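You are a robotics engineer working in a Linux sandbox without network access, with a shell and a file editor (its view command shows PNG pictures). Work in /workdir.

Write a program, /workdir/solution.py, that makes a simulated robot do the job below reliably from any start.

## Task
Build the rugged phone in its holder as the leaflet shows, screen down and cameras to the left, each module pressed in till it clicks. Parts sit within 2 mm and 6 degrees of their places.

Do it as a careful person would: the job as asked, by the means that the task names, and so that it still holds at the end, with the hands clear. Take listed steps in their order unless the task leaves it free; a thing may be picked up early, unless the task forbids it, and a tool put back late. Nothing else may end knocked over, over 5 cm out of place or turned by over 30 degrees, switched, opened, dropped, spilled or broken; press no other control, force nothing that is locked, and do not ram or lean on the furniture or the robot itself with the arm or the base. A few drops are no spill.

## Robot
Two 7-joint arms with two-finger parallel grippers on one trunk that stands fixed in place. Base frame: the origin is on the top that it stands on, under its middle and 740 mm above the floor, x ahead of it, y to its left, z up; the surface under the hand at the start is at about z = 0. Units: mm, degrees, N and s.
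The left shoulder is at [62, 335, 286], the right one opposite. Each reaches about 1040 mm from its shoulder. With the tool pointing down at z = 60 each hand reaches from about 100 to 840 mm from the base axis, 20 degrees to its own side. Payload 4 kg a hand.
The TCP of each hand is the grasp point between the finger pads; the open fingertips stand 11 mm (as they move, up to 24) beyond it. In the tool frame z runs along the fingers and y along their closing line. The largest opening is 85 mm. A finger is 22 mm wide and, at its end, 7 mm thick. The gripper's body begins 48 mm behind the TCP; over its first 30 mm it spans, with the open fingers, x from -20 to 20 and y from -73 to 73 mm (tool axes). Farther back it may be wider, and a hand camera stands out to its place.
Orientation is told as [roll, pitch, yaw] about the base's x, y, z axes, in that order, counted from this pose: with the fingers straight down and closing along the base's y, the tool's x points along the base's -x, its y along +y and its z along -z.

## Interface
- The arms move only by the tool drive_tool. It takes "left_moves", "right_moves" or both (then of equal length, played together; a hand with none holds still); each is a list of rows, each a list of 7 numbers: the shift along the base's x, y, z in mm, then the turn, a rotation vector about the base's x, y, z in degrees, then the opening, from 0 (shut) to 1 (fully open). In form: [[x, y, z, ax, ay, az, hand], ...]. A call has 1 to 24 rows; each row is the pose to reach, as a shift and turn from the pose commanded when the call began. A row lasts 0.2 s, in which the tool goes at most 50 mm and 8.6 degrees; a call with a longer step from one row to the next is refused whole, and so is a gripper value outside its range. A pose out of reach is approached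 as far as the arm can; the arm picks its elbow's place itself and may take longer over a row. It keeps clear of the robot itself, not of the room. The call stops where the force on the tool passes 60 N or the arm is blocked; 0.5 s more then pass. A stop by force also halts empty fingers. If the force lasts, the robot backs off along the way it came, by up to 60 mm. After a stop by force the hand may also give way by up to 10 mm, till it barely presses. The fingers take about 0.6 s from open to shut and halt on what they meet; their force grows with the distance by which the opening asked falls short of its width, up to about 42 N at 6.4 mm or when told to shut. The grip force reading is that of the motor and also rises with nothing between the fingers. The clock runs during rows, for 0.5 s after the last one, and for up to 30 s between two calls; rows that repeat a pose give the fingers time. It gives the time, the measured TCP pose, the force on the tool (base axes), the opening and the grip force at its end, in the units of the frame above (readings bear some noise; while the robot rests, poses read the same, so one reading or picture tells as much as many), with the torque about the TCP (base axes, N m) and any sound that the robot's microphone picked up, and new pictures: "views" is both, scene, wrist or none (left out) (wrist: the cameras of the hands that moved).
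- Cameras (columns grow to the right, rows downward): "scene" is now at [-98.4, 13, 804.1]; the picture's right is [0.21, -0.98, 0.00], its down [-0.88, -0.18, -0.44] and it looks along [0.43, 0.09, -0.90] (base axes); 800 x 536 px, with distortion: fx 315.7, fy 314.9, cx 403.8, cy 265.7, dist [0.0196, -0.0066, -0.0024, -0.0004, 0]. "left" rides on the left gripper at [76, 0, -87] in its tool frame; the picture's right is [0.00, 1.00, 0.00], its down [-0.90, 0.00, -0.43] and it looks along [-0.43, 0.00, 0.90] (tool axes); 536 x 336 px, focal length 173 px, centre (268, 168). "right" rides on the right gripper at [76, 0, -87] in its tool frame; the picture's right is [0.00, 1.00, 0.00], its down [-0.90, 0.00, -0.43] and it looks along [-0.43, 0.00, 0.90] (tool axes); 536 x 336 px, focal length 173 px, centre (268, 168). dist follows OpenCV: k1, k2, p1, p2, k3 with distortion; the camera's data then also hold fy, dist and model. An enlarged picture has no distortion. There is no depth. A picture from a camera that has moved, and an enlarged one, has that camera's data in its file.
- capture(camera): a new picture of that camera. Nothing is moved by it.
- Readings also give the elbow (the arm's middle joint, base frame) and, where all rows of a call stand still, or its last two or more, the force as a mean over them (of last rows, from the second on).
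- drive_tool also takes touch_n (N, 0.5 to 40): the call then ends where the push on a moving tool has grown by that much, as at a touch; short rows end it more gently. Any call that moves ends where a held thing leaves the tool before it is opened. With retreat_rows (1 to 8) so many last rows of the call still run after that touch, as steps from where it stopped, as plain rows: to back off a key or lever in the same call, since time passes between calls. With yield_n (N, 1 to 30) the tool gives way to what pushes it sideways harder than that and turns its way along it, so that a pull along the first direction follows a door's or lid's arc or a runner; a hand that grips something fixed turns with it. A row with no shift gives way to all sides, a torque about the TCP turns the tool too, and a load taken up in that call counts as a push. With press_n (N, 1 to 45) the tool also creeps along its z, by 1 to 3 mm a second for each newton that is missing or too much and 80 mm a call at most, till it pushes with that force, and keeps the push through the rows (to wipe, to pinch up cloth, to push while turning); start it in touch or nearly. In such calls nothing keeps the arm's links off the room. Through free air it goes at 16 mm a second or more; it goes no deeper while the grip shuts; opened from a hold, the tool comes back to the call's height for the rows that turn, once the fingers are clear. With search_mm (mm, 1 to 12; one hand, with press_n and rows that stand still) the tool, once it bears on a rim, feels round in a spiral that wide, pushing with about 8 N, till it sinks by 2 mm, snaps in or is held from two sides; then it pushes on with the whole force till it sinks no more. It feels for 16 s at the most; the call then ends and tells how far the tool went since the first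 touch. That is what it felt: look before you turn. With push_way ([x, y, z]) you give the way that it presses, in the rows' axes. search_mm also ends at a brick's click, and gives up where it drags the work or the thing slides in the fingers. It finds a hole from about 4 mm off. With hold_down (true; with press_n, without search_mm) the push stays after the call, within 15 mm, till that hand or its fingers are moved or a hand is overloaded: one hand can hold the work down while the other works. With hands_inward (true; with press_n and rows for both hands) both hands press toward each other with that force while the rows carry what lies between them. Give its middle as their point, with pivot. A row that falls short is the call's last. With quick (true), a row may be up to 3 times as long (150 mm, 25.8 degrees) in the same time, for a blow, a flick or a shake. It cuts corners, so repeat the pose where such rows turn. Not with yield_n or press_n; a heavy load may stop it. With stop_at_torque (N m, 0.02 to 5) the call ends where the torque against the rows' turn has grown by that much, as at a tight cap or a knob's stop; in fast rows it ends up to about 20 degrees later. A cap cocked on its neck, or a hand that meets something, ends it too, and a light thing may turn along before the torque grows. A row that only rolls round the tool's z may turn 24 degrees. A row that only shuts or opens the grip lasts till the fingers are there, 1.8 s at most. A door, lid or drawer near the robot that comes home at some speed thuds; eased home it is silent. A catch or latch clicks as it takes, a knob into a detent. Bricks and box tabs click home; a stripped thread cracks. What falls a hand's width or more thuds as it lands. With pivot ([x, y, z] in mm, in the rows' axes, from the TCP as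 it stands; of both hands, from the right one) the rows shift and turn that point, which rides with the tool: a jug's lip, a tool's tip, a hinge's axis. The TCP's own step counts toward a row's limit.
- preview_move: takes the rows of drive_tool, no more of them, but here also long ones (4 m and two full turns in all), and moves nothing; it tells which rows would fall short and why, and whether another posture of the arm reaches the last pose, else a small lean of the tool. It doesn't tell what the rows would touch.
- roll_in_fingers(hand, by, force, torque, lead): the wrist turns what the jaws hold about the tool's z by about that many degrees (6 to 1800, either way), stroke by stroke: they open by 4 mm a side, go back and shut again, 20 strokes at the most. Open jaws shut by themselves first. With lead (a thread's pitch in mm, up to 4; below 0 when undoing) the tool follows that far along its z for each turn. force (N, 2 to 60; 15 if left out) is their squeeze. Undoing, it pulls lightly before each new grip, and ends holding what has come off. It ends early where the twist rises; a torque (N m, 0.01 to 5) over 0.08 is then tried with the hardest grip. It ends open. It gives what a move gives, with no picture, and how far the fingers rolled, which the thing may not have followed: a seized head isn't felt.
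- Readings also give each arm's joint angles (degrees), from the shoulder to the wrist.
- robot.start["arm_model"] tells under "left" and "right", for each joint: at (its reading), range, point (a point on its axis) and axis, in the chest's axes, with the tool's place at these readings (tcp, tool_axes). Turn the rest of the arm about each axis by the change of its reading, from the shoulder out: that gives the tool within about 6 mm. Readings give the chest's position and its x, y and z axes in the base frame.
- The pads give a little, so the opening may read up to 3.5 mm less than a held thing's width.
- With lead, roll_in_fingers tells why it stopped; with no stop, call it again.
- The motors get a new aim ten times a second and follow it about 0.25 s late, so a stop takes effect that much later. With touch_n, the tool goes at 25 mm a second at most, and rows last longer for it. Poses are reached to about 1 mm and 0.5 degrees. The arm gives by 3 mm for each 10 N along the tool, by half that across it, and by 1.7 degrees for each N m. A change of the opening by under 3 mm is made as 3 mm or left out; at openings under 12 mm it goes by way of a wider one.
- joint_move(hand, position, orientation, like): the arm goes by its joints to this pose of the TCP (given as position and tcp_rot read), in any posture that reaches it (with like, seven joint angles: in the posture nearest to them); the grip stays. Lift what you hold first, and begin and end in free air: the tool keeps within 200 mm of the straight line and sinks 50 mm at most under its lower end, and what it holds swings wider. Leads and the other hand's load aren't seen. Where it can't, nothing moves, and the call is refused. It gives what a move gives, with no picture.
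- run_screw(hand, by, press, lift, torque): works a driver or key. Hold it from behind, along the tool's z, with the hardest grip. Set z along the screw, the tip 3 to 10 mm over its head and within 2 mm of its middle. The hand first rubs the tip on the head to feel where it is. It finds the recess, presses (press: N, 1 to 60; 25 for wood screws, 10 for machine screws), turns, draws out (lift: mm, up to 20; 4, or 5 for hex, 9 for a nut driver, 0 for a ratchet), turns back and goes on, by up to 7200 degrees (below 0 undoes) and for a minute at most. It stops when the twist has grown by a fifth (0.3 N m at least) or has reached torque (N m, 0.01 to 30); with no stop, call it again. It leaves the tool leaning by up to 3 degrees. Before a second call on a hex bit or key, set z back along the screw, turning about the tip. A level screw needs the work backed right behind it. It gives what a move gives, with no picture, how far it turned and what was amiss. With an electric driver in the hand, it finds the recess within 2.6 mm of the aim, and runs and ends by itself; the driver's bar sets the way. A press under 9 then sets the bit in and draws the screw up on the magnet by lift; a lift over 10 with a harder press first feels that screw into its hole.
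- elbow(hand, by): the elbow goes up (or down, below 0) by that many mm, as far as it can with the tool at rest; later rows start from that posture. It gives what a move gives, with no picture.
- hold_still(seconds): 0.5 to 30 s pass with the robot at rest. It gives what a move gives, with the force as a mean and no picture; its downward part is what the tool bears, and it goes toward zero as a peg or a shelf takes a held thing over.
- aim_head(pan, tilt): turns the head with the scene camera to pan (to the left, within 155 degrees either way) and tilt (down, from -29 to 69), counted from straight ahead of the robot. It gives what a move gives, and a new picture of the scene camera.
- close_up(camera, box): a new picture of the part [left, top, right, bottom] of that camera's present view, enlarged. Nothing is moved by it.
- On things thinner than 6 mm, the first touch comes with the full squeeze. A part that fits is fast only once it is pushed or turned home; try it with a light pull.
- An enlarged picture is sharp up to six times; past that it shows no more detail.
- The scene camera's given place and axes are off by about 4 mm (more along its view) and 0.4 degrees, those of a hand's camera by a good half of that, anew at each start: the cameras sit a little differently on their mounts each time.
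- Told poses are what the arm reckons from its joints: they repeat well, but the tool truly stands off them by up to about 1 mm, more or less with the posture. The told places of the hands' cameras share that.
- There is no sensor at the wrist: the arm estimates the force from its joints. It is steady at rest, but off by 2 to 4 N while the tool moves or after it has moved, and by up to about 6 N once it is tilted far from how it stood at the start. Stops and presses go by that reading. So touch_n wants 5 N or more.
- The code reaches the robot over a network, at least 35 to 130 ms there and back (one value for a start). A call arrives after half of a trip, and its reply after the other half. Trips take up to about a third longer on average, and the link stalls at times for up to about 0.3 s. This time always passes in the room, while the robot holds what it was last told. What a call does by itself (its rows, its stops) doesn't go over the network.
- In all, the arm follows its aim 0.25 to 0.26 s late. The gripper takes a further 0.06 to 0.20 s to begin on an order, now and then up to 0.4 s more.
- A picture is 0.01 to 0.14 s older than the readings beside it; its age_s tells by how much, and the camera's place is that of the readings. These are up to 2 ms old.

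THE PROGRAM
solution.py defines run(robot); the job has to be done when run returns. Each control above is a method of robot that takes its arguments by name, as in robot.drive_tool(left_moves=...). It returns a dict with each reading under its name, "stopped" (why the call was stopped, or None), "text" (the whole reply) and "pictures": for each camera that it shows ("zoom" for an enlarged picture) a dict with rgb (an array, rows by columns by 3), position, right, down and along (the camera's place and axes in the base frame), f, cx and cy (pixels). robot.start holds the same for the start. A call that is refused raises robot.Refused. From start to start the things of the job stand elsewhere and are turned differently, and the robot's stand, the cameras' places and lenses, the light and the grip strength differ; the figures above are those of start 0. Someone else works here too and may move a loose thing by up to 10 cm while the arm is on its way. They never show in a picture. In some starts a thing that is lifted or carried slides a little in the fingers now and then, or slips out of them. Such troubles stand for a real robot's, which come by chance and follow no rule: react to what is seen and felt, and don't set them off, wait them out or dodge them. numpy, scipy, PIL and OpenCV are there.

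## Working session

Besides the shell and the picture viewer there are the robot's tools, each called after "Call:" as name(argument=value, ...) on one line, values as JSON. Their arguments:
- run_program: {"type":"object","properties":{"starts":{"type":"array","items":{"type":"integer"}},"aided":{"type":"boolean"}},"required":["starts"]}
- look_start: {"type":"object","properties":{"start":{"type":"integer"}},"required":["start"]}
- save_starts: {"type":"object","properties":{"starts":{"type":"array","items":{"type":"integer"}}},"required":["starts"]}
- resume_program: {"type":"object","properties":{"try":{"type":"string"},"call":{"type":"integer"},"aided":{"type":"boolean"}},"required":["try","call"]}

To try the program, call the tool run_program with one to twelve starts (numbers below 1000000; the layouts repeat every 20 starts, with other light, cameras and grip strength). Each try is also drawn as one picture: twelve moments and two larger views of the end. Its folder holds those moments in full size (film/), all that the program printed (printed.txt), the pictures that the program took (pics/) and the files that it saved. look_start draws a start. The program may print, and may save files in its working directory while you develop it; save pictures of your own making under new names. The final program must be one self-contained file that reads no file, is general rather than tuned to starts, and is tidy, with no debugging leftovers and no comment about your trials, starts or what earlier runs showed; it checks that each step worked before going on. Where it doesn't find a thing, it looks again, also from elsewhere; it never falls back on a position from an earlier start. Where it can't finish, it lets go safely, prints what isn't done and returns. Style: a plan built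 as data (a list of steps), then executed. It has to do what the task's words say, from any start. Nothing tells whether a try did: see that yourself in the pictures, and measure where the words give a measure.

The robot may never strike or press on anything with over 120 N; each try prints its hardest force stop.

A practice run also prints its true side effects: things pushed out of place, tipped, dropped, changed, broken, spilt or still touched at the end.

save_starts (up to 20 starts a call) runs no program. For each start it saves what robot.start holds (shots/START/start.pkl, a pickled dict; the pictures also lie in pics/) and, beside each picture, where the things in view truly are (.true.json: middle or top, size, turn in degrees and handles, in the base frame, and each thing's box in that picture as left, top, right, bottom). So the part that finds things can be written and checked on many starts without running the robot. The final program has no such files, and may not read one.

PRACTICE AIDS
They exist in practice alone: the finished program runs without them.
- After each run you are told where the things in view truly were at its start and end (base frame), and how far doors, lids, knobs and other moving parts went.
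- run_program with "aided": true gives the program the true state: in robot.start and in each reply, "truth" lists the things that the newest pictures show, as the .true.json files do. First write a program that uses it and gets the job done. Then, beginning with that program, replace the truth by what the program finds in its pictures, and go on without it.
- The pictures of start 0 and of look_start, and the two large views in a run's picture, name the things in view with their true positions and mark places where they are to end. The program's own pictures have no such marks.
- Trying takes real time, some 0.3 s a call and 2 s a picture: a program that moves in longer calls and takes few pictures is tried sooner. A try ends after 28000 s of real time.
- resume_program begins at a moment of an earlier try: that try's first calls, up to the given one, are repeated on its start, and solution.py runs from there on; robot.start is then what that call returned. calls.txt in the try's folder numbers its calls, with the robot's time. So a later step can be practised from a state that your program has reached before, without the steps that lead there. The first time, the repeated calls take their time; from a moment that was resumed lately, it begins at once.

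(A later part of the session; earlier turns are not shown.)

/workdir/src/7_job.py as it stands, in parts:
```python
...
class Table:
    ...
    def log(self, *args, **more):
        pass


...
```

Call:
run_program(starts=[112,113,114,115,116,117,118,119,120,121,122,123])

```text
start 112: the program ran to its end; ended at 1212 s after 856 calls; force stops 0; side effects: none; picture: runs/061_start112/film.png
truly, at the start (base frame, mm): screen frame middle [184.0, 129.0, 16.0], turned -117.0 degrees; vibration coin motor middle [254.0, 420.0, 15.0], turned -77.0 degrees; earpiece middle [298.0, 488.0, 16.0], turned -80.0 degrees; antenna block middle [373.0, 457.0, 16.0], turned -79.0 degrees; main board middle [240.0, -42.0, 16.0], turned -87.0 degrees; charge board middle [357.0, 507.0, 16.0], turned -68.0 degrees; loudspeaker middle [286.0, 321.0, 16.0], turned -71.0 degrees; copper shield middle [388.0, 408.0, 15.0], turned -74.0 degrees; card module middle [270.0, 370.0, 15.0], turned -67.0 degrees; large camera middle [314.0, 439.0, 17.0], turned -74.0 degrees; medium camera middle [239.0, 469.0, 16.0], turned -80.0 degrees; small camera middle [404.0, 358.0, 16.0], turned -72.0 degrees; phone cell middle [156.0, -46.0, 17.0], turned -88.0 degrees; charging coil middle [156.0, -122.0, 14.0], turned -85.0 degrees; red power link middle [331.0, 383.0, 17.0], turned -73.0 degrees; orange bridge ribbon middle [237.0, -146.0, 17.0], turned -89.0 degrees
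truly, at the end (base frame, mm): screen frame middle [323.0, 130.0, 23.0], turned -90.0 degrees; antenna block middle [341.0, 197.0, 27.0], turned -90.0 degrees; charge board middle [336.0, 71.0, 27.0], turned -90.0 degrees; copper shield middle [340.0, 161.0, 28.0], turned -89.0 degrees; large camera middle [306.0, 181.0, 29.0], turned -89.0 degrees; small camera middle [339.0, 181.0, 29.0], turned -88.0 degrees; red power link middle [309.0, 140.0, 29.0], turned -90.0 degrees; green back cover middle [323.0, 130.0, 31.0], turned -90.0 degrees; camera window middle [323.0, 181.0, 38.0], turned -90.0 degrees; fingerprint reader middle [323.0, 154.0, 38.0], turned -94.0 degrees; orange finger grip middle [323.0, 102.0, 38.0], turned -90.0 degrees

start 113: the program ran to its end; ended at 1308 s after 895 calls; force stops 0; side effects: none; picture: runs/061_start113/film.png
truly, at the start (base frame, mm): screen frame middle [236.0, -35.0, 16.0], turned -80.0 degrees; earpiece middle [269.0, 315.0, 16.0], turned -73.0 degrees; antenna block middle [347.0, 292.0, 16.0], turned -73.0 degrees; main board middle [328.0, -262.0, 16.0], turned -127.0 degrees; charge board middle [326.0, 340.0, 16.0], turned -62.0 degrees; loudspeaker middle [276.0, 147.0, 16.0], turned -64.0 degrees; copper shield middle [368.0, 245.0, 15.0], turned -68.0 degrees; card module middle [255.0, 194.0, 15.0], turned -61.0 degrees; large camera middle [291.0, 267.0, 17.0], turned -67.0 degrees; medium camera middle [213.0, 289.0, 16.0], turned -73.0 degrees; small camera middle [390.0, 198.0, 16.0], turned -66.0 degrees; phone cell middle [262.0, -211.0, 17.0], turned -129.0 degrees; charging coil middle [212.0, -268.0, 14.0], turned -126.0 degrees; red power link middle [314.0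, 214.0, 17.0], turned -66.0 degrees; orange bridge ribbon middle [258.0, -339.0, 17.0], turned -130.0 degrees; green back cover middle [467.0, -46.0, 7.0], turned -80.0 degrees
truly, at the end (base frame, mm): screen frame middle [373.0, -20.0, 23.0], turned -90.0 degrees; earpiece middle [373.0, 48.0, 27.0], turned -89.0 degrees; antenna block middle [391.0, 48.0, 27.0], turned -90.0 degrees; main board middle [373.0, 16.0, 27.0], turned -90.0 degrees; charge board middle [386.0, -78.0, 27.0], turned -90.0 degrees; loudspeaker middle [360.0, -78.0, 27.0], turned -90.0 degrees; copper shield middle [390.0, 12.0, 28.0], turned -90.0 degrees; large camera middle [356.0, 31.0, 29.0], turned -89.0 degrees; small camera middle [389.0, 31.0, 29.0], turned -90.0 degrees; phone cell middle [373.0, -38.0, 28.0], turned -90.0 degrees; red power link middle [359.0, -9.0, 29.0], turned -90.0 degrees; green back cover middle [373.0, -20.0, 31.0], turned -90.0 degrees; camera window middle [373.0, 31.0, 38.0], turned -90.0 degrees; fingerprint reader middle [373.0, 4.0, 38.0], turned -64.0 degrees; orange finger grip middle [373.0, -48.0, 38.0], turned -90.0 degrees

start 114: the program ran to its end; ended at 1362 s after 937 calls; force stops 0; side effects: none; picture: runs/061_start114/film.png
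truly, at the start (base frame, mm): screen frame middle [218.0, 171.0, 16.0], turned -53.0 degrees; earpiece middle [314.0, 475.0, 16.0], turned -128.0 degrees; antenna block middle [341.0, 399.0, 16.0], turned -127.0 degrees; main board middle [302.0, -51.0, 16.0], turned -115.0 degrees; charge board middle [368.0, 444.0, 16.0], turned -116.0 degrees; loudspeaker middle [182.0, 372.0, 16.0], turned -119.0 degrees; copper shield middle [315.0, 354.0, 15.0], turned -122.0 degrees; large camera middle [288.0, 431.0, 17.0], turned -122.0 degrees; medium camera middle [261.0, 507.0, 16.0], turned -128.0 degrees; small camera middle [289.0, 309.0, 16.0], turned -120.0 degrees; phone cell middle [226.0, -14.0, 17.0], turned -117.0 degrees; charging coil middle [189.0, -81.0, 14.0], turned -114.0 degrees; red power link middle [258.0, 380.0, 17.0], turned -121.0 degrees; orange bridge ribbon middle [249.0, -141.0, 17.0], turned -118.0 degrees; green back cover middle [476.0, 227.0, 7.0], turned -95.0 degrees; camera window middle [175.0, -143.0, 15.0], turned -112.0 degrees
truly, at the end (base frame, mm): screen frame middle [373.0, 180.0, 23.0], turned -90.0 degrees; earpiece middle [373.0, 248.0, 27.0], turned -90.0 degrees; antenna block middle [391.0, 248.0, 27.0], turned -90.0 degrees; charge board middle [386.0, 122.0, 27.0], turned -91.0 degrees; copper shield middle [390.0, 211.0, 28.0], turned -90.0 degrees; large camera middle [356.0, 231.0, 29.0], turned -89.0 degrees; medium camera middle [373.0, 231.0, 29.0], turned -87.0 degrees; small camera middle [389.0, 231.0, 29.0], turned -90.0 degrees; red power link middle [359.0, 191.0, 29.0], turned -90.0 degrees; green back cover middle [373.0, 180.0, 31.0], turned -90.0 degrees; camera window middle [373.0, 231.0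, 38.0], turned -90.0 degrees; fingerprint reader middle [373.0, 204.0, 38.0], turned -156.0 degrees; orange finger grip middle [373.0, 152.0, 38.0], turned -90.0 degrees

start 115: the program ran to its end; ended at 1313 s after 894 calls; force stops 0; side effects: none; picture: runs/061_start115/film.png
truly, at the start (base frame, mm): screen frame middle [256.0, 85.0, 16.0], turned -94.0 degrees; earpiece middle [425.0, 318.0, 16.0], turned -101.0 degrees; main board middle [400.0, -192.0, 16.0], turned -117.0 degrees; charge board middle [487.0, 313.0, 16.0], turned -90.0 degrees; loudspeaker middle [352.0, 167.0, 16.0], turned -93.0 degrees; copper shield middle [480.0, 209.0, 15.0], turned -96.0 degrees; card module middle [356.0, 218.0, 15.0], turned -89.0 degrees; large camera middle [422.0, 266.0, 17.0], turned -95.0 degrees; medium camera middle [364.0, 322.0, 16.0], turned -102.0 degrees; phone cell middle [326.0, -153.0, 17.0], turned -118.0 degrees; charging coil middle [287.0, -219.0, 14.0], turned -115.0 degrees; red power link middle [417.0, 208.0, 17.0], turned -95.0 degrees; orange bridge ribbon middle [345.0, -281.0, 17.0], turned -119.0 degrees; green back cover middle [473.0, 10.0, 7.0], turned -103.0 degrees; camera window middle [271.0, -280.0, 15.0], turned -113.0 degrees; fingerprint reader middle [414.0, 162.0, 15.0], turned -100.0 degrees
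truly, at the end (base frame, mm): screen frame middle [373.0, 30.0, 23.0], turned -90.0 degrees; main board middle [373.0, 65.0, 27.0], turned -90.0 degrees; charge board middle [386.0, -29.0, 27.0], turned -92.0 degrees; loudspeaker middle [360.0, -29.0, 27.0], turned -90.0 degrees; card module middle [356.0, 61.0, 28.0], turned -90.0 degrees; large camera middle [356.0, 81.0, 29.0], turned -89.0 degrees; medium camera middle [373.0, 81.0, 29.0], turned -88.0 degrees; phone cell middle [373.0, 12.0, 28.0], turned -90.0 degrees; charging coil middle [363.0, 6.0, 32.0], turned -90.0 degrees; red power link middle [359.0, 40.0, 29.0], turned -90.0 degrees; orange bridge ribbon middle [385.0, 11.0, 29.0], turned -90.0 degrees; green back cover middle [373.0, 30.0, 31.0], turned -90.0 degrees; camera window middle [373.0, 81.0, 38.0], turned -90.0 degrees; fingerprint reader middle [373.0, 54.0, 38.0], turned -90.0 degrees; orange finger grip middle [373.0, 2.0, 38.0], turned -90.0 degrees

start 116: the program ran to its end; ended at 1267 s after 878 calls; force stops 0; side effects: none; picture: runs/061_start116/film.png
truly, at the start (base frame, mm): screen frame middle [206.0, 8.0, 16.0], turned -91.0 degrees; earpiece middle [431.0, 379.0, 16.0], turned -135.0 degrees; antenna block middle [447.0, 300.0, 16.0], turned -135.0 degrees; main board middle [403.0, -193.0, 16.0], turned -109.0 degrees; charge board middle [479.0, 341.0, 16.0], turned -124.0 degrees; loudspeaker middle [285.0, 295.0, 16.0], turned -127.0 degrees; copper shield middle [415.0, 259.0, 15.0], turned -130.0 degrees; card module middle [318.0, 336.0, 15.0], turned -123.0 degrees; large camera middle [398.0, 338.0, 17.0], turned -129.0 degrees; medium camera middle [382.0, 418.0, 16.0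], turned -136.0 degrees; small camera middle [383.0, 218.0, 16.0], turned -128.0 degrees; phone cell middle [324.0, -165.0, 17.0], turned -110.0 degrees; charging coil middle [294.0, -235.0, 14.0], turned -107.0 degrees; red power link middle [363.0, 293.0, 17.0], turned -128.0 degrees; orange bridge ribbon middle [361.0, -288.0, 17.0], turned -111.0 degrees; green back cover middle [474.0, -4.0, 7.0], turned 101.0 degrees
truly, at the end (base frame, mm): screen frame middle [373.0, 30.0, 23.0], turned -90.0 degrees; main board middle [373.0, 65.0, 27.0], turned -91.0 degrees; charge board middle [386.0, -29.0, 27.0], turned -88.0 degrees; loudspeaker middle [360.0, -29.0, 27.0], turned -90.0 degrees; copper shield middle [390.0, 61.0, 28.0], turned -90.0 degrees; card module middle [356.0, 61.0, 28.0], turned -91.0 degrees; large camera middle [357.0, 81.0, 29.0], turned -88.0 degrees; medium camera middle [374.0, 81.0, 29.0], turned 179.0 degrees; phone cell middle [373.0, 12.0, 28.0], turned -90.0 degrees; charging coil middle [363.0, 6.0, 32.0], turned -90.0 degrees; red power link middle [359.0, 40.0, 29.0], turned -89.0 degrees; orange bridge ribbon middle [385.0, 11.0, 29.0], turned -90.0 degrees; green back cover middle [373.0, 30.0, 31.0], turned -90.0 degrees; camera window middle [373.0, 81.0, 38.0], turned -90.0 degrees; fingerprint reader middle [373.0, 54.0, 38.0], turned -128.0 degrees; orange finger grip middle [373.0, 2.0, 38.0], turned -90.0 degrees

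start 117: the program ran to its end; ended at 1219 s after 880 calls; force stops 0; side effects: none; picture: runs/061_start117/film.png
truly, at the start (base frame, mm): screen frame middle [205.0, 151.0, 16.0], turned -83.0 degrees; earpiece middle [280.0, 445.0, 16.0], turned -113.0 degrees; antenna block middle [325.0, 378.0, 16.0], turned -113.0 degrees; main board middle [303.0, -48.0, 16.0], turned -98.0 degrees; charge board middle [339.0, 428.0, 16.0], turned -102.0 degrees; loudspeaker middle [177.0, 312.0, 16.0], turned -105.0 degrees; copper shield middle [310.0, 328.0, 15.0], turned -108.0 degrees; card module middle [191.0, 362.0, 15.0], turned -101.0 degrees; large camera middle [265.0, 395.0, 17.0], turned -107.0 degrees; medium camera middle [220.0, 462.0, 16.0], turned -113.0 degrees; small camera middle [296.0, 278.0, 16.0], turned -106.0 degrees; phone cell middle [220.0, -34.0, 17.0], turned -100.0 degrees; charging coil middle [204.0, -109.0, 14.0], turned -97.0 degrees; red power link middle [249.0, 339.0, 17.0], turned -106.0 degrees; orange bridge ribbon middle [279.0, -149.0, 17.0], turned -101.0 degrees; green back cover middle [467.0, 140.0, 7.0], turned -100.0 degrees
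truly, at the end (base frame, mm): screen frame middle [373.0, 130.0, 23.0], turned -90.0 degrees; antenna block middle [391.0, 197.0, 27.0], turned -90.0 degrees; charge board middle [386.0, 71.0, 27.0], turned -90.0 degrees; copper shield middle [390.0, 161.0, 28.0], turned -90.0 degrees; green back cover middle [373.0, 130.0, 31.0], turned -90.0 degrees; camera window middle [373.0, 181.0, 38.0], turned -90.0 degrees; fingerprint reader middle [373.0, 154.0, 38.0], turned -111.0 degrees; orange finger grip middle [373.0, 102.0, 38.0], turned -90.0 degrees

start 118: the program ran to its end; ended at 1196 s after 864 calls; force stops 0; side effects: none; picture: runs/061_start118/film.png
truly, at the start (base frame, mm): screen frame middle [212.0, 207.0, 16.0], turned -76.0 degrees; vibration coin motor middle [217.0, 467.0, 15.0], turned -109.0 degrees; earpiece middle [289.0, 502.0, 16.0], turned -111.0 degrees; antenna block middle [337.0, 437.0, 16.0], turned -111.0 degrees; main board middle [416.0, 31.0, 16.0], turned -91.0 degrees; charge board middle [350.0, 487.0, 16.0], turned -100.0 degrees; loudspeaker middle [192.0, 366.0, 16.0], turned -102.0 degrees; copper shield middle [325.0, 386.0, 15.0], turned -106.0 degrees; card module middle [204.0, 416.0, 15.0], turned -98.0 degrees; large camera middle [277.0, 452.0, 17.0], turned -105.0 degrees; medium camera middle [229.0, 517.0, 16.0], turned -111.0 degrees; small camera middle [312.0, 336.0, 16.0], turned -104.0 degrees; phone cell middle [333.0, 33.0, 17.0], turned -92.0 degrees; charging coil middle [327.0, -43.0, 14.0], turned -89.0 degrees; red power link middle [263.0, 395.0, 17.0], turned -104.0 degrees; orange bridge ribbon middle [406.0, -72.0, 17.0], turned -93.0 degrees
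truly, at the end (base frame, mm): screen frame middle [373.0, 180.0, 23.0], turned -90.0 degrees; earpiece middle [373.0, 248.0, 27.0], turned -90.0 degrees; antenna block middle [391.0, 248.0, 27.0], turned -90.0 degrees; main board middle [373.0, 216.0, 27.0], turned -90.0 degrees; charge board middle [386.0, 122.0, 27.0], turned -89.0 degrees; copper shield middle [390.0, 211.0, 28.0], turned -89.0 degrees; large camera middle [356.0, 231.0, 29.0], turned -88.0 degrees; medium camera middle [373.0, 231.0, 29.0], turned -89.0 degrees; small camera middle [389.0, 231.0, 29.0], turned -90.0 degrees; red power link middle [359.0, 191.0, 29.0], turned -90.0 degrees; green back cover middle [373.0, 180.0, 31.0], turned -90.0 degrees; camera window middle [373.0, 231.0, 38.0], turned -90.0 degrees; fingerprint reader middle [373.0, 204.0, 38.0], turned -121.0 degrees; orange finger grip middle [373.0, 152.0, 38.0], turned -90.0 degrees

start 119: the program ran to its end; ended at 1321 s after 893 calls; force stops 0; side effects: none; picture: runs/061_start119/film.png
truly, at the start (base frame, mm): screen frame middle [234.0, 30.0, 16.0], turned -84.0 degrees; antenna block middle [369.0, 303.0, 16.0], turned -91.0 degrees; main board middle [272.0, -240.0, 16.0], turned -60.0 degrees; charge board middle [364.0, 354.0, 16.0], turned -80.0 degrees; loudspeaker middle [256.0, 186.0, 16.0], turned -83.0 degrees; copper shield middle [374.0, 251.0, 15.0], turned -86.0 degrees; card module middle [251.0, 238.0, 15.0], turned -79.0 degrees; large camera middle [307.0, 296.0, 17.0], turned -85.0 degrees; medium camera middle [240.0, 342.0, 16.0], turned -92.0 degrees; small camera middle [380.0, 199.0, 16.0], turned -84.0 degrees; phone cell middle [199.0, -281.0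, 17.0], turned -61.0 degrees; charging coil middle [233.0, -349.0, 14.0], turned -58.0 degrees; red power link middle [313.0, 239.0, 17.0], turned -84.0 degrees; orange bridge ribbon middle [316.0, -334.0, 17.0], turned -62.0 degrees; green back cover middle [485.0, -42.0, 7.0], turned -97.0 degrees; camera window middle [276.0, -396.0, 15.0], turned -56.0 degrees
truly, at the end (base frame, mm): screen frame middle [373.0, -20.0, 23.0], turned -90.0 degrees; antenna block middle [391.0, 48.0, 27.0], turned -90.0 degrees; charge board middle [386.0, -78.0, 27.0], turned -90.0 degrees; copper shield middle [390.0, 12.0, 28.0], turned -90.0 degrees; small camera middle [389.0, 31.0, 29.0], turned -90.0 degrees; green back cover middle [373.0, -20.0, 31.0], turned -90.0 degrees; camera window middle [373.0, 31.0, 38.0], turned -90.0 degrees; fingerprint reader middle [373.0, 4.0, 38.0], turned -83.0 degrees; orange finger grip middle [373.0, -48.0, 38.0], turned -90.0 degrees

start 120: the program ran to its end; ended at 1085 s after 619 calls; force stops 0; side effects: none; picture: runs/061_start120/film.png
truly, at the start (base frame, mm): screen frame middle [247.0, -41.0, 16.0], turned -91.0 degrees; earpiece middle [254.0, 281.0, 16.0], turned -111.0 degrees; main board middle [304.0, -188.0, 16.0], turned -88.0 degrees; charge board middle [314.0, 267.0, 16.0], turned -99.0 degrees; loudspeaker middle [157.0, 144.0, 16.0], turned -102.0 degrees; copper shield middle [290.0, 165.0, 15.0], turned -106.0 degrees; card module middle [169.0, 195.0, 15.0], turned -98.0 degrees; large camera middle [241.0, 231.0, 17.0], turned -105.0 degrees; medium camera middle [193.0, 296.0, 16.0], turned -111.0 degrees; small camera middle [277.0, 115.0, 16.0], turned -103.0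 degrees; phone cell middle [220.0, -189.0, 17.0], turned -90.0 degrees; charging coil middle [218.0, -265.0, 14.0], turned -87.0 degrees; red power link middle [228.0, 174.0, 17.0], turned -104.0 degrees; orange bridge ribbon middle [298.0, -292.0, 17.0], turned -91.0 degrees; green back cover middle [460.0, -107.0, 7.0], turned -91.0 degrees; camera window middle [233.0, -327.0, 15.0], turned -85.0 degrees
truly, at the end (base frame, mm): screen frame middle [373.0, -20.0, 23.0], turned -90.0 degrees; main board middle [304.0, -188.0, 16.0], turned -88.0 degrees; charge board middle [314.0, 267.0, 16.0], turned -99.0 degrees; loudspeaker middle [157.0, 144.0, 16.0], turned -102.0 degrees; copper shield middle [290.0, 165.0, 15.0], turned -106.0 degrees; card module middle [169.0, 195.0, 15.0], turned -98.0 degrees; large camera middle [241.0, 231.0, 17.0], turned -105.0 degrees; medium camera middle [193.0, 296.0, 16.0], turned -111.0 degrees; phone cell middle [220.0, -189.0, 17.0], turned -90.0 degrees; charging coil middle [218.0, -265.0, 14.0], turned -87.0 degrees; red power link middle [228.0, 174.0, 17.0], turned -104.0 degrees; orange bridge ribbon middle [298.0, -292.0, 17.0], turned -91.0 degrees; green back cover middle [460.0, -107.0, 7.0], turned -91.0 degrees; camera window middle [233.0, -327.0, 15.0], turned -85.0 degrees; fingerprint reader middle [217.0, 129.0, 15.0], turned -110.0 degrees; orange finger grip middle [350.0, -291.0, 15.0], turned -88.0 degrees

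start 121: the program ran to its end; ended at 1219 s after 861 calls; force stops 0; side effects: none; picture: runs/061_start121/film.png
truly, at the start (base frame, mm): screen frame middle [240.0, 130.0, 16.0], turned -67.0 degrees; vibration coin motor middle [203.0, 481.0, 15.0], turned -106.0 degrees; earpiece middle [274.0, 520.0, 16.0], turned -108.0 degrees; antenna block middle [324.0, 457.0, 16.0], turned -108.0 degrees; main board middle [349.0, -25.0, 16.0], turned -95.0 degrees; charge board middle [334.0, 508.0, 16.0], turned -97.0 degrees; loudspeaker middle [183.0, 379.0, 16.0], turned -100.0 degrees; copper shield middle [314.0, 406.0, 15.0], turned -103.0 degrees; card module middle [193.0, 430.0, 15.0], turned -96.0 degrees; large camera middle [264.0, 469.0, 17.0], turned -102.0 degrees; small camera middle [304.0, 355.0, 16.0], turned -101.0 degrees; phone cell middle [265.0, -17.0, 17.0], turned -96.0 degrees; charging coil middle [254.0, -92.0, 14.0], turned -93.0 degrees; red power link middle [252.0, 412.0, 17.0], turned -102.0 degrees; orange bridge ribbon middle [331.0, -128.0, 17.0], turned -97.0 degrees; green back cover middle [464.0, 255.0, 7.0], turned -73.0 degrees
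truly, at the end (base frame, mm): screen frame middle [373.0, 180.0, 23.0], turned -90.0 degrees; earpiece middle [373.0, 248.0, 27.0], turned -90.0 degrees; antenna block middle [391.0, 248.0, 27.0], turned -90.0 degrees; charge board middle [386.0, 122.0, 27.0], turned -91.0 degrees; copper shield middle [390.0, 212.0, 28.0], turned -90.0 degrees; large camera middle [356.0, 231.0, 29.0], turned -89.0 degrees; small camera middle [389.0, 231.0, 29.0], turned -90.0 degrees; red power link middle [359.0, 191.0, 29.0], turned -90.0 degrees; green back cover middle [373.0, 180.0, 31.0], turned -90.0 degrees; camera window middle [373.0, 231.0, 38.0], turned -90.0 degrees; fingerprint reader middle [373.0, 204.0, 38.0], turned -118.0 degrees; orange finger grip middle [373.0, 152.0, 38.0], turned -90.0 degrees

start 122: the program ran to its end; ended at 1230 s after 864 calls; force stops 0; side effects: none; picture: runs/061_start122/film.png
truly, at the start (base frame, mm): screen frame middle [247.0, -31.0, 16.0], turned -104.0 degrees; vibration coin motor middle [202.0, 218.0, 15.0], turned -76.0 degrees; earpiece middle [244.0, 287.0, 16.0], turned -79.0 degrees; antenna block middle [319.0, 257.0, 16.0], turned -79.0 degrees; main board middle [296.0, -245.0, 16.0], turned -88.0 degrees; charge board middle [303.0, 306.0, 16.0], turned -67.0 degrees; loudspeaker middle [234.0, 119.0, 16.0], turned -70.0 degrees; copper shield middle [336.0, 207.0, 15.0], turned -74.0 degrees; card module middle [218.0, 168.0, 15.0], turned -66.0 degrees; large camera middle [261.0, 237.0, 17.0], turned -73.0 degrees; medium camera middle [185.0, 267.0, 16.0], turned -79.0 degrees; small camera middle [352.0, 158.0, 16.0], turned -71.0 degrees; phone cell middle [212.0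, -247.0, 17.0], turned -89.0 degrees; charging coil middle [210.0, -323.0, 14.0], turned -86.0 degrees; red power link middle [279.0, 182.0, 17.0], turned -72.0 degrees; orange bridge ribbon middle [291.0, -349.0, 17.0], turned -90.0 degrees
truly, at the end (base frame, mm): screen frame middle [373.0, -20.0, 23.0], turned -90.0 degrees; copper shield middle [390.0, 11.0, 28.0], turned -90.0 degrees; small camera middle [389.0, 31.0, 29.0], turned -90.0 degrees; green back cover middle [373.0, -20.0, 31.0], turned -90.0 degrees; camera window middle [373.0, 31.0, 38.0], turned -90.0 degrees; fingerprint reader middle [373.0, 4.0, 38.0], turned -87.0 degrees; orange finger grip middle [373.0, -48.0, 38.0], turned -90.0 degrees

start 123: the program ran to its end; ended at 1393 s after 985 calls; force stops 0; side effects: none; picture: runs/061_start123/film.png
truly, at the start (base frame, mm): screen frame middle [186.0, 244.0, 16.0], turned -81.0 degrees; vibration coin motor middle [309.0, 474.0, 15.0], turned -86.0 degrees; earpiece middle [363.0, 535.0, 16.0], turned -89.0 degrees; antenna block middle [432.0, 492.0, 16.0], turned -89.0 degrees; main board middle [290.0, -32.0, 16.0], turned -118.0 degrees; charge board middle [424.0, 544.0, 16.0], turned -77.0 degrees; loudspeaker middle [324.0, 371.0, 16.0], turned -80.0 degrees; copper shield middle [439.0, 441.0, 15.0], turned -84.0 degrees; card module middle [317.0, 423.0, 15.0], turned -76.0 degrees; large camera middle [371.0, 483.0, 17.0], turned -83.0 degrees; medium camera middle [302.0, 526.0, 16.0], turned -89.0 degrees; small camera middle [447.0, 389.0, 16.0], turned -81.0 degrees; phone cell middle [216.0, 9.0, 17.0], turned -120.0 degrees; charging coil middle [176.0, -55.0, 14.0], turned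 -117.0 degrees; red power link middle [379.0, 426.0, 17.0], turned -82.0 degrees; orange bridge ribbon middle [232.0, -119.0, 17.0], turned -121.0 degrees
truly, at the end (base frame, mm): screen frame middle [323.0, 180.0, 23.0], turned -90.0 degrees; vibration coin motor middle [305.0, 247.0, 26.0], turned -81.0 degrees; earpiece middle [323.0, 247.0, 27.0], turned -90.0 degrees; antenna block middle [341.0, 247.0, 27.0], turned -90.0 degrees; charge board middle [336.0, 121.0, 27.0], turned -88.0 degrees; loudspeaker middle [310.0, 121.0, 27.0], turned -91.0 degrees; copper shield middle [340.0, 211.0, 28.0], turned -90.0 degrees; card module middle [306.0, 211.0, 28.0], turned -89.0 degrees; large camera middle [306.0, 231.0, 29.0], turned -89.0 degrees; medium camera middle [323.0, 231.0, 29.0], turned -90.0 degrees; small camera middle [339.0, 231.0, 29.0], turned -93.0 degrees; red power link middle [309.0, 190.0, 29.0], turned -90.0 degrees; green back cover middle [323.0, 180.0, 31.0], turned -90.0 degrees; camera window middle [323.0, 231.0, 38.0], turned -90.0 degrees; fingerprint reader middle [323.0, 204.0, 38.0], turned -82.0 degrees; orange finger grip middle [323.0, 152.0, 38.0], turned -90.0 degrees
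```

```bash
cd /workdir && cat > dev/sum.sh <<'E'
#!/bin/bash
cd /workdir
for d in runs/$1_*; do echo "$(basename $d): $(grep -c '^==' $d/log.txt) steps; snaps $(grep -o 'snap' $d/log.txt | wc -l); max $(grep -o ':[0-9]*snap' $d/log.txt | tr -d ':snap' | sort -n | tail -1); seated looks $(grep -c seated $d/log.txt)"; grep "PRINT\|HEARD\|REFUSED" $d/log.txt | sed 's/the \(left\|right\) arm did not finish a move: stopped in row [0-9]* ([a-z]* hand)://; s/; the commanded.*//' | cut -c1-150; done
E
chmod +x dev/sum.sh; dev/sum.sh 061
```

```text
061_start112: 20 steps; snaps 19; max 30; seated looks 22
061_start113: 20 steps; snaps 19; max 29; seated looks 21
061_start114: 20 steps; snaps 19; max 40; seated looks 21
PRINT medium camera:  the held thing left the tool
PRINT cell:  the held thing left the tool
PRINT cell: what lies there is something else
061_start115: 20 steps; snaps 19; max 33; seated looks 22
061_start116: 20 steps; snaps 19; max 41; seated looks 21
061_start117: 20 steps; snaps 19; max 33; seated looks 22
061_start118: 20 steps; snaps 19; max 34; seated looks 21
061_start119: 20 steps; snaps 19; max 33; seated looks 21
061_start120: 4 steps; snaps 2; max 20; seated looks 4
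PRINT coin motor:  the held thing left the tool
PRINT coin motor: what lies there is something else
PRINT coin motor: what lies there is something else
PRINT coin motor: what lies there is something else
PRINT coin motor: what lies there is something else
PRINT coin motor: what lies there is something else
PRINT coin motor: what lies there is something else
PRINT coin motor: what lies there is something else
PRINT coin motor: what lies there is something else
PRINT coin motor: what lies there is something else
PRINT coin motor: what lies there is something else
PRINT coin motor: what lies there is something else
PRINT coin motor: what lies there is something else
PRINT coin motor: what lies there is something else
PRINT coin motor: what lies there is something else
PRINT coin motor: what lies there is something else
PRINT coin motor: what lies there is something else
PRINT coin motor: what lies there is something else
PRINT coin motor: what lies there is something else
PRINT coin motor: what lies there is something else
PRINT coin motor: what lies there is something else
PRINT coin motor: it is not where it was seen
PRINT coin motor: what lies there is something else
PRINT coin motor: what lies there is something else
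PRINT coin motor: it is not where it was seen
PRINT coin motor: it is not where it was seen
PRINT Stopped at the coin motor: it is not to be seen. Not fitted: coin motor, main board, loudspeaker, charge board, card module, copper shield, smal
061_start121: 20 steps; snaps 19; max 27; seated looks 21
061_start122: 20 steps; snaps 19; max 27; seated looks 21
061_start123: 20 steps; snaps 24; max 29; seated looks 29
HEARD snap call 462 ['stroke', 'go', 'follow', 'drive']
HEARD pop call 596 ['press', 'go', 'follow', 'drive']
HEARD pop call 605 ['press', 'go', 'follow', 'drive']
HEARD pop call 613 ['press', 'go', 'follow', 'drive']
HEARD pop call 621 ['press', 'go', 'follow', 'drive']
HEARD pop call 630 ['press', 'go', 'follow', 'drive']
PRINT cell: it does not go into its seat
PRINT cell:  the held thing left the tool
PRINT camera window:  the held thing left the tool
```

```bash
cd /workdir && W=220 python dev/ev.py 061_start120 motor | grep -v PRINT | head -50; W=220 python dev/ev.py 061_start123 cell; cat dev/show.py; sed -n 1,40p dev/full.py
```

```text
## 061_start120 4 steps END real 1238 rss 332
motor call 142 real 471
242 motor phone r (373.9 -19.4 19.86 y-89.9 t0.1) s=0.97  
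248 motor first r (181.6 245.6 13.00 y-99.9 t0.0) s=0.97  
251 motor second r (181.4 245.5 14.21 y-99.9 t0.2) s=0.98 0 
260 motor gripped r  [0.06 3.33 24.70 | t7.8] u 8 19 w8.8 g29 F[1 0 0]
STOPPED 266.4 drive_tool [fit, place, carry_over, follow, drive] stopped in row 8 (right hand): the held thing left the tool; the comma [array([358.,  95.,  53.])]
HITS 3 [(1, 351, 103, 2, 8, 0, 0.82), (1, 296, 91, 2, 0, 0, 0.48), (1, 415, 71, 2, 16, 0, 0.45), (2, 297, 92, 13, -105, 0, 0.43)]
293 motor first l (350.4 102.0 2.00 y-80.1 t0.0) s=0.76  
296 motor second l (350.7 103.2 -0.44 y-80.1 t1.0) s=0.86 1 
314 motor gripped l  [5.00 0.23 26.40 | t30.1] v -30 19.00 w8.8 g29 F[ 2 -1 -1]
321 motor turned l  [362.13 124.94 18.72 | t92.1] -30 [363.70 147.20 22.90 | t62.0] w8.8 g29 F[-1 -1  0]
HITS 4 [(1, 363, 120, 2, -16, 0, 0.76), (2, 381, 70, 26, 90, 0, 0.54), (2, 366, 66, 13, 90, 0, 0.51), (1, 300, 94, 13, 0, 0, 0.49)]
352 motor first l (362.3 117.7 2.00 y-84.8 t0.0) s=0.76  
355 motor second l (362.3 118.3 0.76 y-88.7 t0.1) s=0.79 1 
373 motor gripped l  [5.96 0.29 26.50 | t30.1] v -30 19.00 w8.8 g30 F[ 2  0 -1]
380 motor turned l  [357.60 125.24 18.04 | t91.8] -30 [359.30 147.60 23.30 | t61.7] w8.8 g30 F[-2 -2  0]
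HITS 5 [(1, 358, 118, 2, -16, 0, 0.75), (1, 358, 118, 2, -16, 0, 0.74), (2, 381, 70, 26, 90, 0, 0.54), (2, 366, 65, 13, 90, 0, 0.51)]
411 motor first l (357.4 116.5 2.00 y-94.8 t0.0) s=0.77  
414 motor second l (357.6 117.4 -0.15 y-94.7 t0.9) s=0.81 1 
428 motor gripped l  [5.18 -0.18 26.30 | t30.0] v -30 19.00 w8.8 g18 F[1 0 2]
435 motor turned l  [353.42 123.32 18.33 | t92.1] -30 [354.90 145.50 22.70 | t62.1] w8.8 g18 F[ 0 -1  0]
HITS 6 [(2, 356, 123, 2, 82, 0, 0.57), (2, 366, 70, 26, 90, 0, 0.53), (1, 299, 94, 13, -24, 0, 0.51), (2, 381, 65, 13, 90, 0, 0.5)]
468 motor first l (355.2 124.6 2.00 y-87.9 t0.0) s=0.45  
471 motor second l (353.5 124.1 -2.23 y-15.8 t1.7) s=0.46 1 
486 motor first r (379.6 64.7 26.00 y-90.0 t0.0) s=0.72  
489 motor second r (378.8 68.3 37.84 y-85.1 t0.4) s=0.29 2 
504 motor first l (290.8 79.4 13.00 y-79.6 t0.0) s=0.33  
507 motor second l (277.7 111.6 3.50 y-19.7 t2.7) s=0.35 0 
522 motor first r (381.2 60.6 13.00 y-90.0 t0.0) s=0.71  
524 motor second r (380.4 68.8 44.23 y-90.6 t2.2) s=0.27 2 
HITS 7 [(1, 415, 71, 2, 16, 0, 0.52), (2, 356, 124, 2, 90, 0, 0.52), (1, 276, 23, 13, 0, 0, 0.49), (1, 296, 91, 2, -24, 0, 0.49)]
551 motor first l (414.2 70.2 2.00 y-100.2 t0.0) s=0.37  
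554 motor second l (414.9 70.9 4.93 y7.2 t8.9) s=0.32 0 
572 motor first r (353.5 109.6 2.00 y-90.0 t0.0) s=0.43  
575 motor second r (354.1 120.1 -6.08 y-15.9 t5.0) s=0.29 1 
589 motor first l (271.6 11.2 13.00 y-95.0 t0.0) s=0.49  
592 motor second l (274.2 8.7 1.64 y-1.5 t0.7) s=0.42 2 
604 motor first l (297.9 90.8 13.00 y-94.6 t0.0) s=0.50  
607 motor second l (294.8 90.3 0.82 y-102.5 t5.6) s=0.31 1 
HITS 10 [(0, 353, 119, 2, -11, 28, 0.78), (2, 172, 186, 2, 82, 0, 0.7), (1, 582, -305, 2, -24, 0, 0.68), (1, 557, -300, 2, 0, 0, 0.66)]
676 motor first r (359.9 121.8 -1.99 y-89.9 t28.0) s=0.31  
679 motor second r (356.0 124.1 -1.36 y84.5 t3.2) s=0.54 2 
694 motor first r (170.7 206.4 26.00 y-97.9 t0.0) s=0.50  
697 motor second r (169.4 195.3 -0.41 y-19.7 t2.1) s=0.27 0 
715 motor phone l (372.3 -20.0 20.36 y-90.0 t0.3) s=0.91  
718 motor first l (332.3 68.1 13.00 y-94.0 t0.0) s=0.45  
721 motor second l (331.9 71.7 2.98 y-94.1 t1.6) s=0.39 0 
731 motor first l (415.2 68.8 13.00 y-85.0 t0.0) s=0.46  
734 motor second l (414.3 71.4 3.17 y-95.0 t3.1) s=0.38 0 
## 061_start123 20 steps END real 1510 rss 271
cell call 554 real 963
814 cell phone r (323.7 179.6 20.81 y-90.0 t0.3) s=0.82  
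821 cell first r (216.8 8.9 13.00 y-121.0 t0.0) s=0.74  
824 cell second r (216.3 9.3 13.13 y-119.6 t0.3) s=0.80 0 
835 cell gripped r  [0.32 0.01 23.01 | t0.3] v 0 58 w48.0 g20 F[0 0 0]
841 cell in hand r (323.9 160.9 38.89 y-90.3 t0.4) s=0.72 [0.44 -0.01 0.00 | -0.5 0.1 -0.1] 
849 cell down r  [0.10 -0.16 -0.39 | -0.1 0.2 -0.2] 1.50 w48.0 g21 F[ 0  0 -1]
849 cell in hand r (323.5 161.5 25.75 y-89.8 t0.8) s=0.67 [0.13 -0.08 0.00 | -0.8 -0.6 -0.0] 
852 cell seated r (323.6 161.1 25.00 y-90.0 t0.6) s=0.69 [0.30 -0.18 1.00 | 0.1 -0.6 0.0] 
cell press [0.3 0.5] -2.0:8 -1.5:12snap -1.2:16 
HEARD pop call 596 [press, go, follow, drive]
861 cell seated r (323.6 161.0 25.00 y-88.9 t1.5) s=0.63 [0.47 -0.17 1.00 | 1.5 0.1 1.1] 
cell press [1.0 0.7] -1.8:8 -1.3:13snap -1.3:17 
HEARD pop call 605 [press, go, follow, drive]
870 cell seated r (323.4 160.8 25.00 y-88.8 t0.9) s=0.75 [0.67 -0.29 1.00 | 0.9 0.0 1.2] 
cell press [0.7 0.2] -1.6:8snap -1.4:11 
HEARD pop call 613 [press, go, follow, drive]
878 cell seated r (323.6 161.1 25.00 y-88.1 t1.3) s=0.71 [0.30 -0.15 1.00 | 1.2 0.3 1.9] 
cell press [0.5 0.3] -1.8:8snap -1.6:12 
HEARD pop call 621 [press, go, follow, drive]
886 cell seated r (323.9 161.6 25.00 y-88.6 t1.3) s=0.73 [-0.18 0.21 1.00 | 1.3 0.0 1.4] 
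cell press [0.4 0.5] -2.0:7 -1.5:13snap -1.2:17 
HEARD pop call 630 [press, go, follow, drive]
895 cell seated r (324.3 161.6 25.00 y-88.6 t1.5) s=0.69 [-0.17 0.52 1.00 | 1.5 -0.0 1.4] 
PRINT cell: it does not go into its seat
900 cell first r (323.7 161.9 26.00 y-90.0 t0.0) s=0.65  
904 cell second r (324.1 163.0 27.11 y-89.5 t1.4) s=0.72 0 
STOPPED 918.3 drive_tool [carry_out, fit, pick, set_opening, drive] stopped in row 4 (right hand): the held thing left the tool; the comma [array([323., 163.,  53.])]
PRINT cell: the right arm did not finish a move: stopped in row 4 (right hand): the held thing left the tool; the commanded pose is now the measured one
936 cell phone l (322.5 180.0 19.90 y-90.1 t0.7) s=0.75  
939 cell first l (322.8 163.2 26.00 y-89.3 t0.0) s=0.51  
942 cell second l (323.4 161.9 26.54 y-90.2 t2.5) s=0.71 0 
cell press [0.2 0.0] -0.4:8snap -0.2:14 
from lib import *
run=sys.argv[1]; ims=[];names=[]
R=records(run); S=int(sys.argv[2])
for spec in sys.argv[3:]:
    part,tag,*opt=spec.split(':')
    for r in R:
        if part in(r['part'],'*') and r['tag'].startswith(tag):
            m=Model([Face(*f) for f in r['faces']],360,r.get('edges')); pose=Pose(r['p'],r['R'])
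            for v in map(unpack2,r['views'][-1:] if 'l' in opt else r['views']):
                try: P=pose.apply(visible_edges(m,pose,v)[0])
                except Trouble: P=pose.apply(m.edges[0])
                im=overlay(v,P if 'n' not in opt else P[:0],2)
                if 'f' not in opt: im=crop(v,im,m.corners(pose),2,22)
                k=S/max(im.shape[:2]); ims.append(cv2.resize(im,None,fx=k,fy=k,interpolation=cv2.INTER_AREA if k<1 else cv2.INTER_CUBIC)); names.append(f"{r['part']} {r['tag']} {r['support']:.2f}")
ims,names=ims[:int(__import__('os').environ.get('N',12))],names
mont(ims,min(len(ims),max(1,1500//S)),'../pics/a.png',names)
import glob,pickle,sys,time
for _f in sorted(glob.glob('/workdir/src/[0-7]_*.py')): exec(compile(open(_f).read(),_f,'exec'))
from vis import save,mont
np.set_printoptions(precision=2, suppress=True, linewidth=170)
def unpack2(d): return View(dict(d,rgb=cv2.imdecode(d['png'],1)),Pose(d['p'],d['R']),None,[(Pose(p,R),h) for p,R,h in d['blinds']])
def records(run,name='views.pkl'):
    path=glob.glob(f'/workdir/runs/{run}*/{name}')[0]; out=[]
    with open(path,'rb') as f:
        while True:
            try: out.append(pickle.load(f))
            except EOFError: return out
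def load(run,part):
    state=pickle.load(open(glob.glob(f'/workdir/runs/{run}*/state_{part}.pkl')[0],'rb'))
    class R: start=state['start']
    t=Table([Arm(R,h) for h in('left','right')])
    t.phone=Pose(*state['phone']); t.places={n:Pose(*x) for n,x in state['places'].items()}; t.stands={n:Pose(*x) for n,x in state['stands'].items()}
    t.mats=[(Pose(*p),Face(*f)) for p,f in state['mats']]
    k=[s.part for s in PLAN].index(part); t.built=moved(FACES['holder'],(0,0,-BED_HEIGHT))
    for s in PLAN[:k]: t.built+=moved(s.model.faces,s.seat)
    t.places.pop(part,None)
    return t,PLAN[k]
def overlay(v,P,scale=1,col=(255,0,255)):
    im=cv2.resize(v.rgb,None,fx=scale,fy=scale,interpolation=cv2.INTER_CUBIC)
    for q in v.project(P)*scale:
        if abs(q).max()<5000: cv2.circle(im,(int((q[0]-.5)*16),int((q[1]-.5)*16)),14,col,-1,cv2.LINE_AA,4)
    return im
def crop(v,im,P,scale,m=14):
    q=v.project(P)*scale; lo=np.clip(q.min(0)-m*scale,0,None).astype(int); hi=(q.max(0)+m*scale).astype(int)
    return im[lo[1]:hi[1],lo[0]:hi[0]]
```

```bash
cd /workdir/dev && cat lib.py | head -5; N=10 python show.py 061_start120 290 motor:second:n; W=220 python ev.py 061_start120 motor | grep "second" | awk '{print NR, $0}' | grep "(35[0-9]"
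```

```text
import glob,pickle,sys
for _f in sorted(glob.glob('/workdir/src/[0-4]_*.py')): exec(compile(open(_f).read(),_f,'exec'))
from vis import save,mont
np.set_printoptions(precision=2, suppress=True, linewidth=170)
def toldcam(p): return Pose(p['position'],np.c_[p['right'],p['down'],p['along']])
2 296 motor second l (350.7 103.2 -0.44 y-80.1 t1.0) s=0.86 1 
4 414 motor second l (357.6 117.4 -0.15 y-94.7 t0.9) s=0.81 1 
5 471 motor second l (353.5 124.1 -2.23 y-15.8 t1.7) s=0.46 1 
10 575 motor second r (354.1 120.1 -6.08 y-15.9 t5.0) s=0.29 1 
13 679 motor second r (356.0 124.1 -1.36 y84.5 t3.2) s=0.54 2 
20 826 motor second l (353.6 123.6 -2.44 y15.7 t1.4) s=0.40 1 
25 1016 motor second r (353.6 122.8 -15.52 y-101.8 t2.5) s=0.27 0 
```

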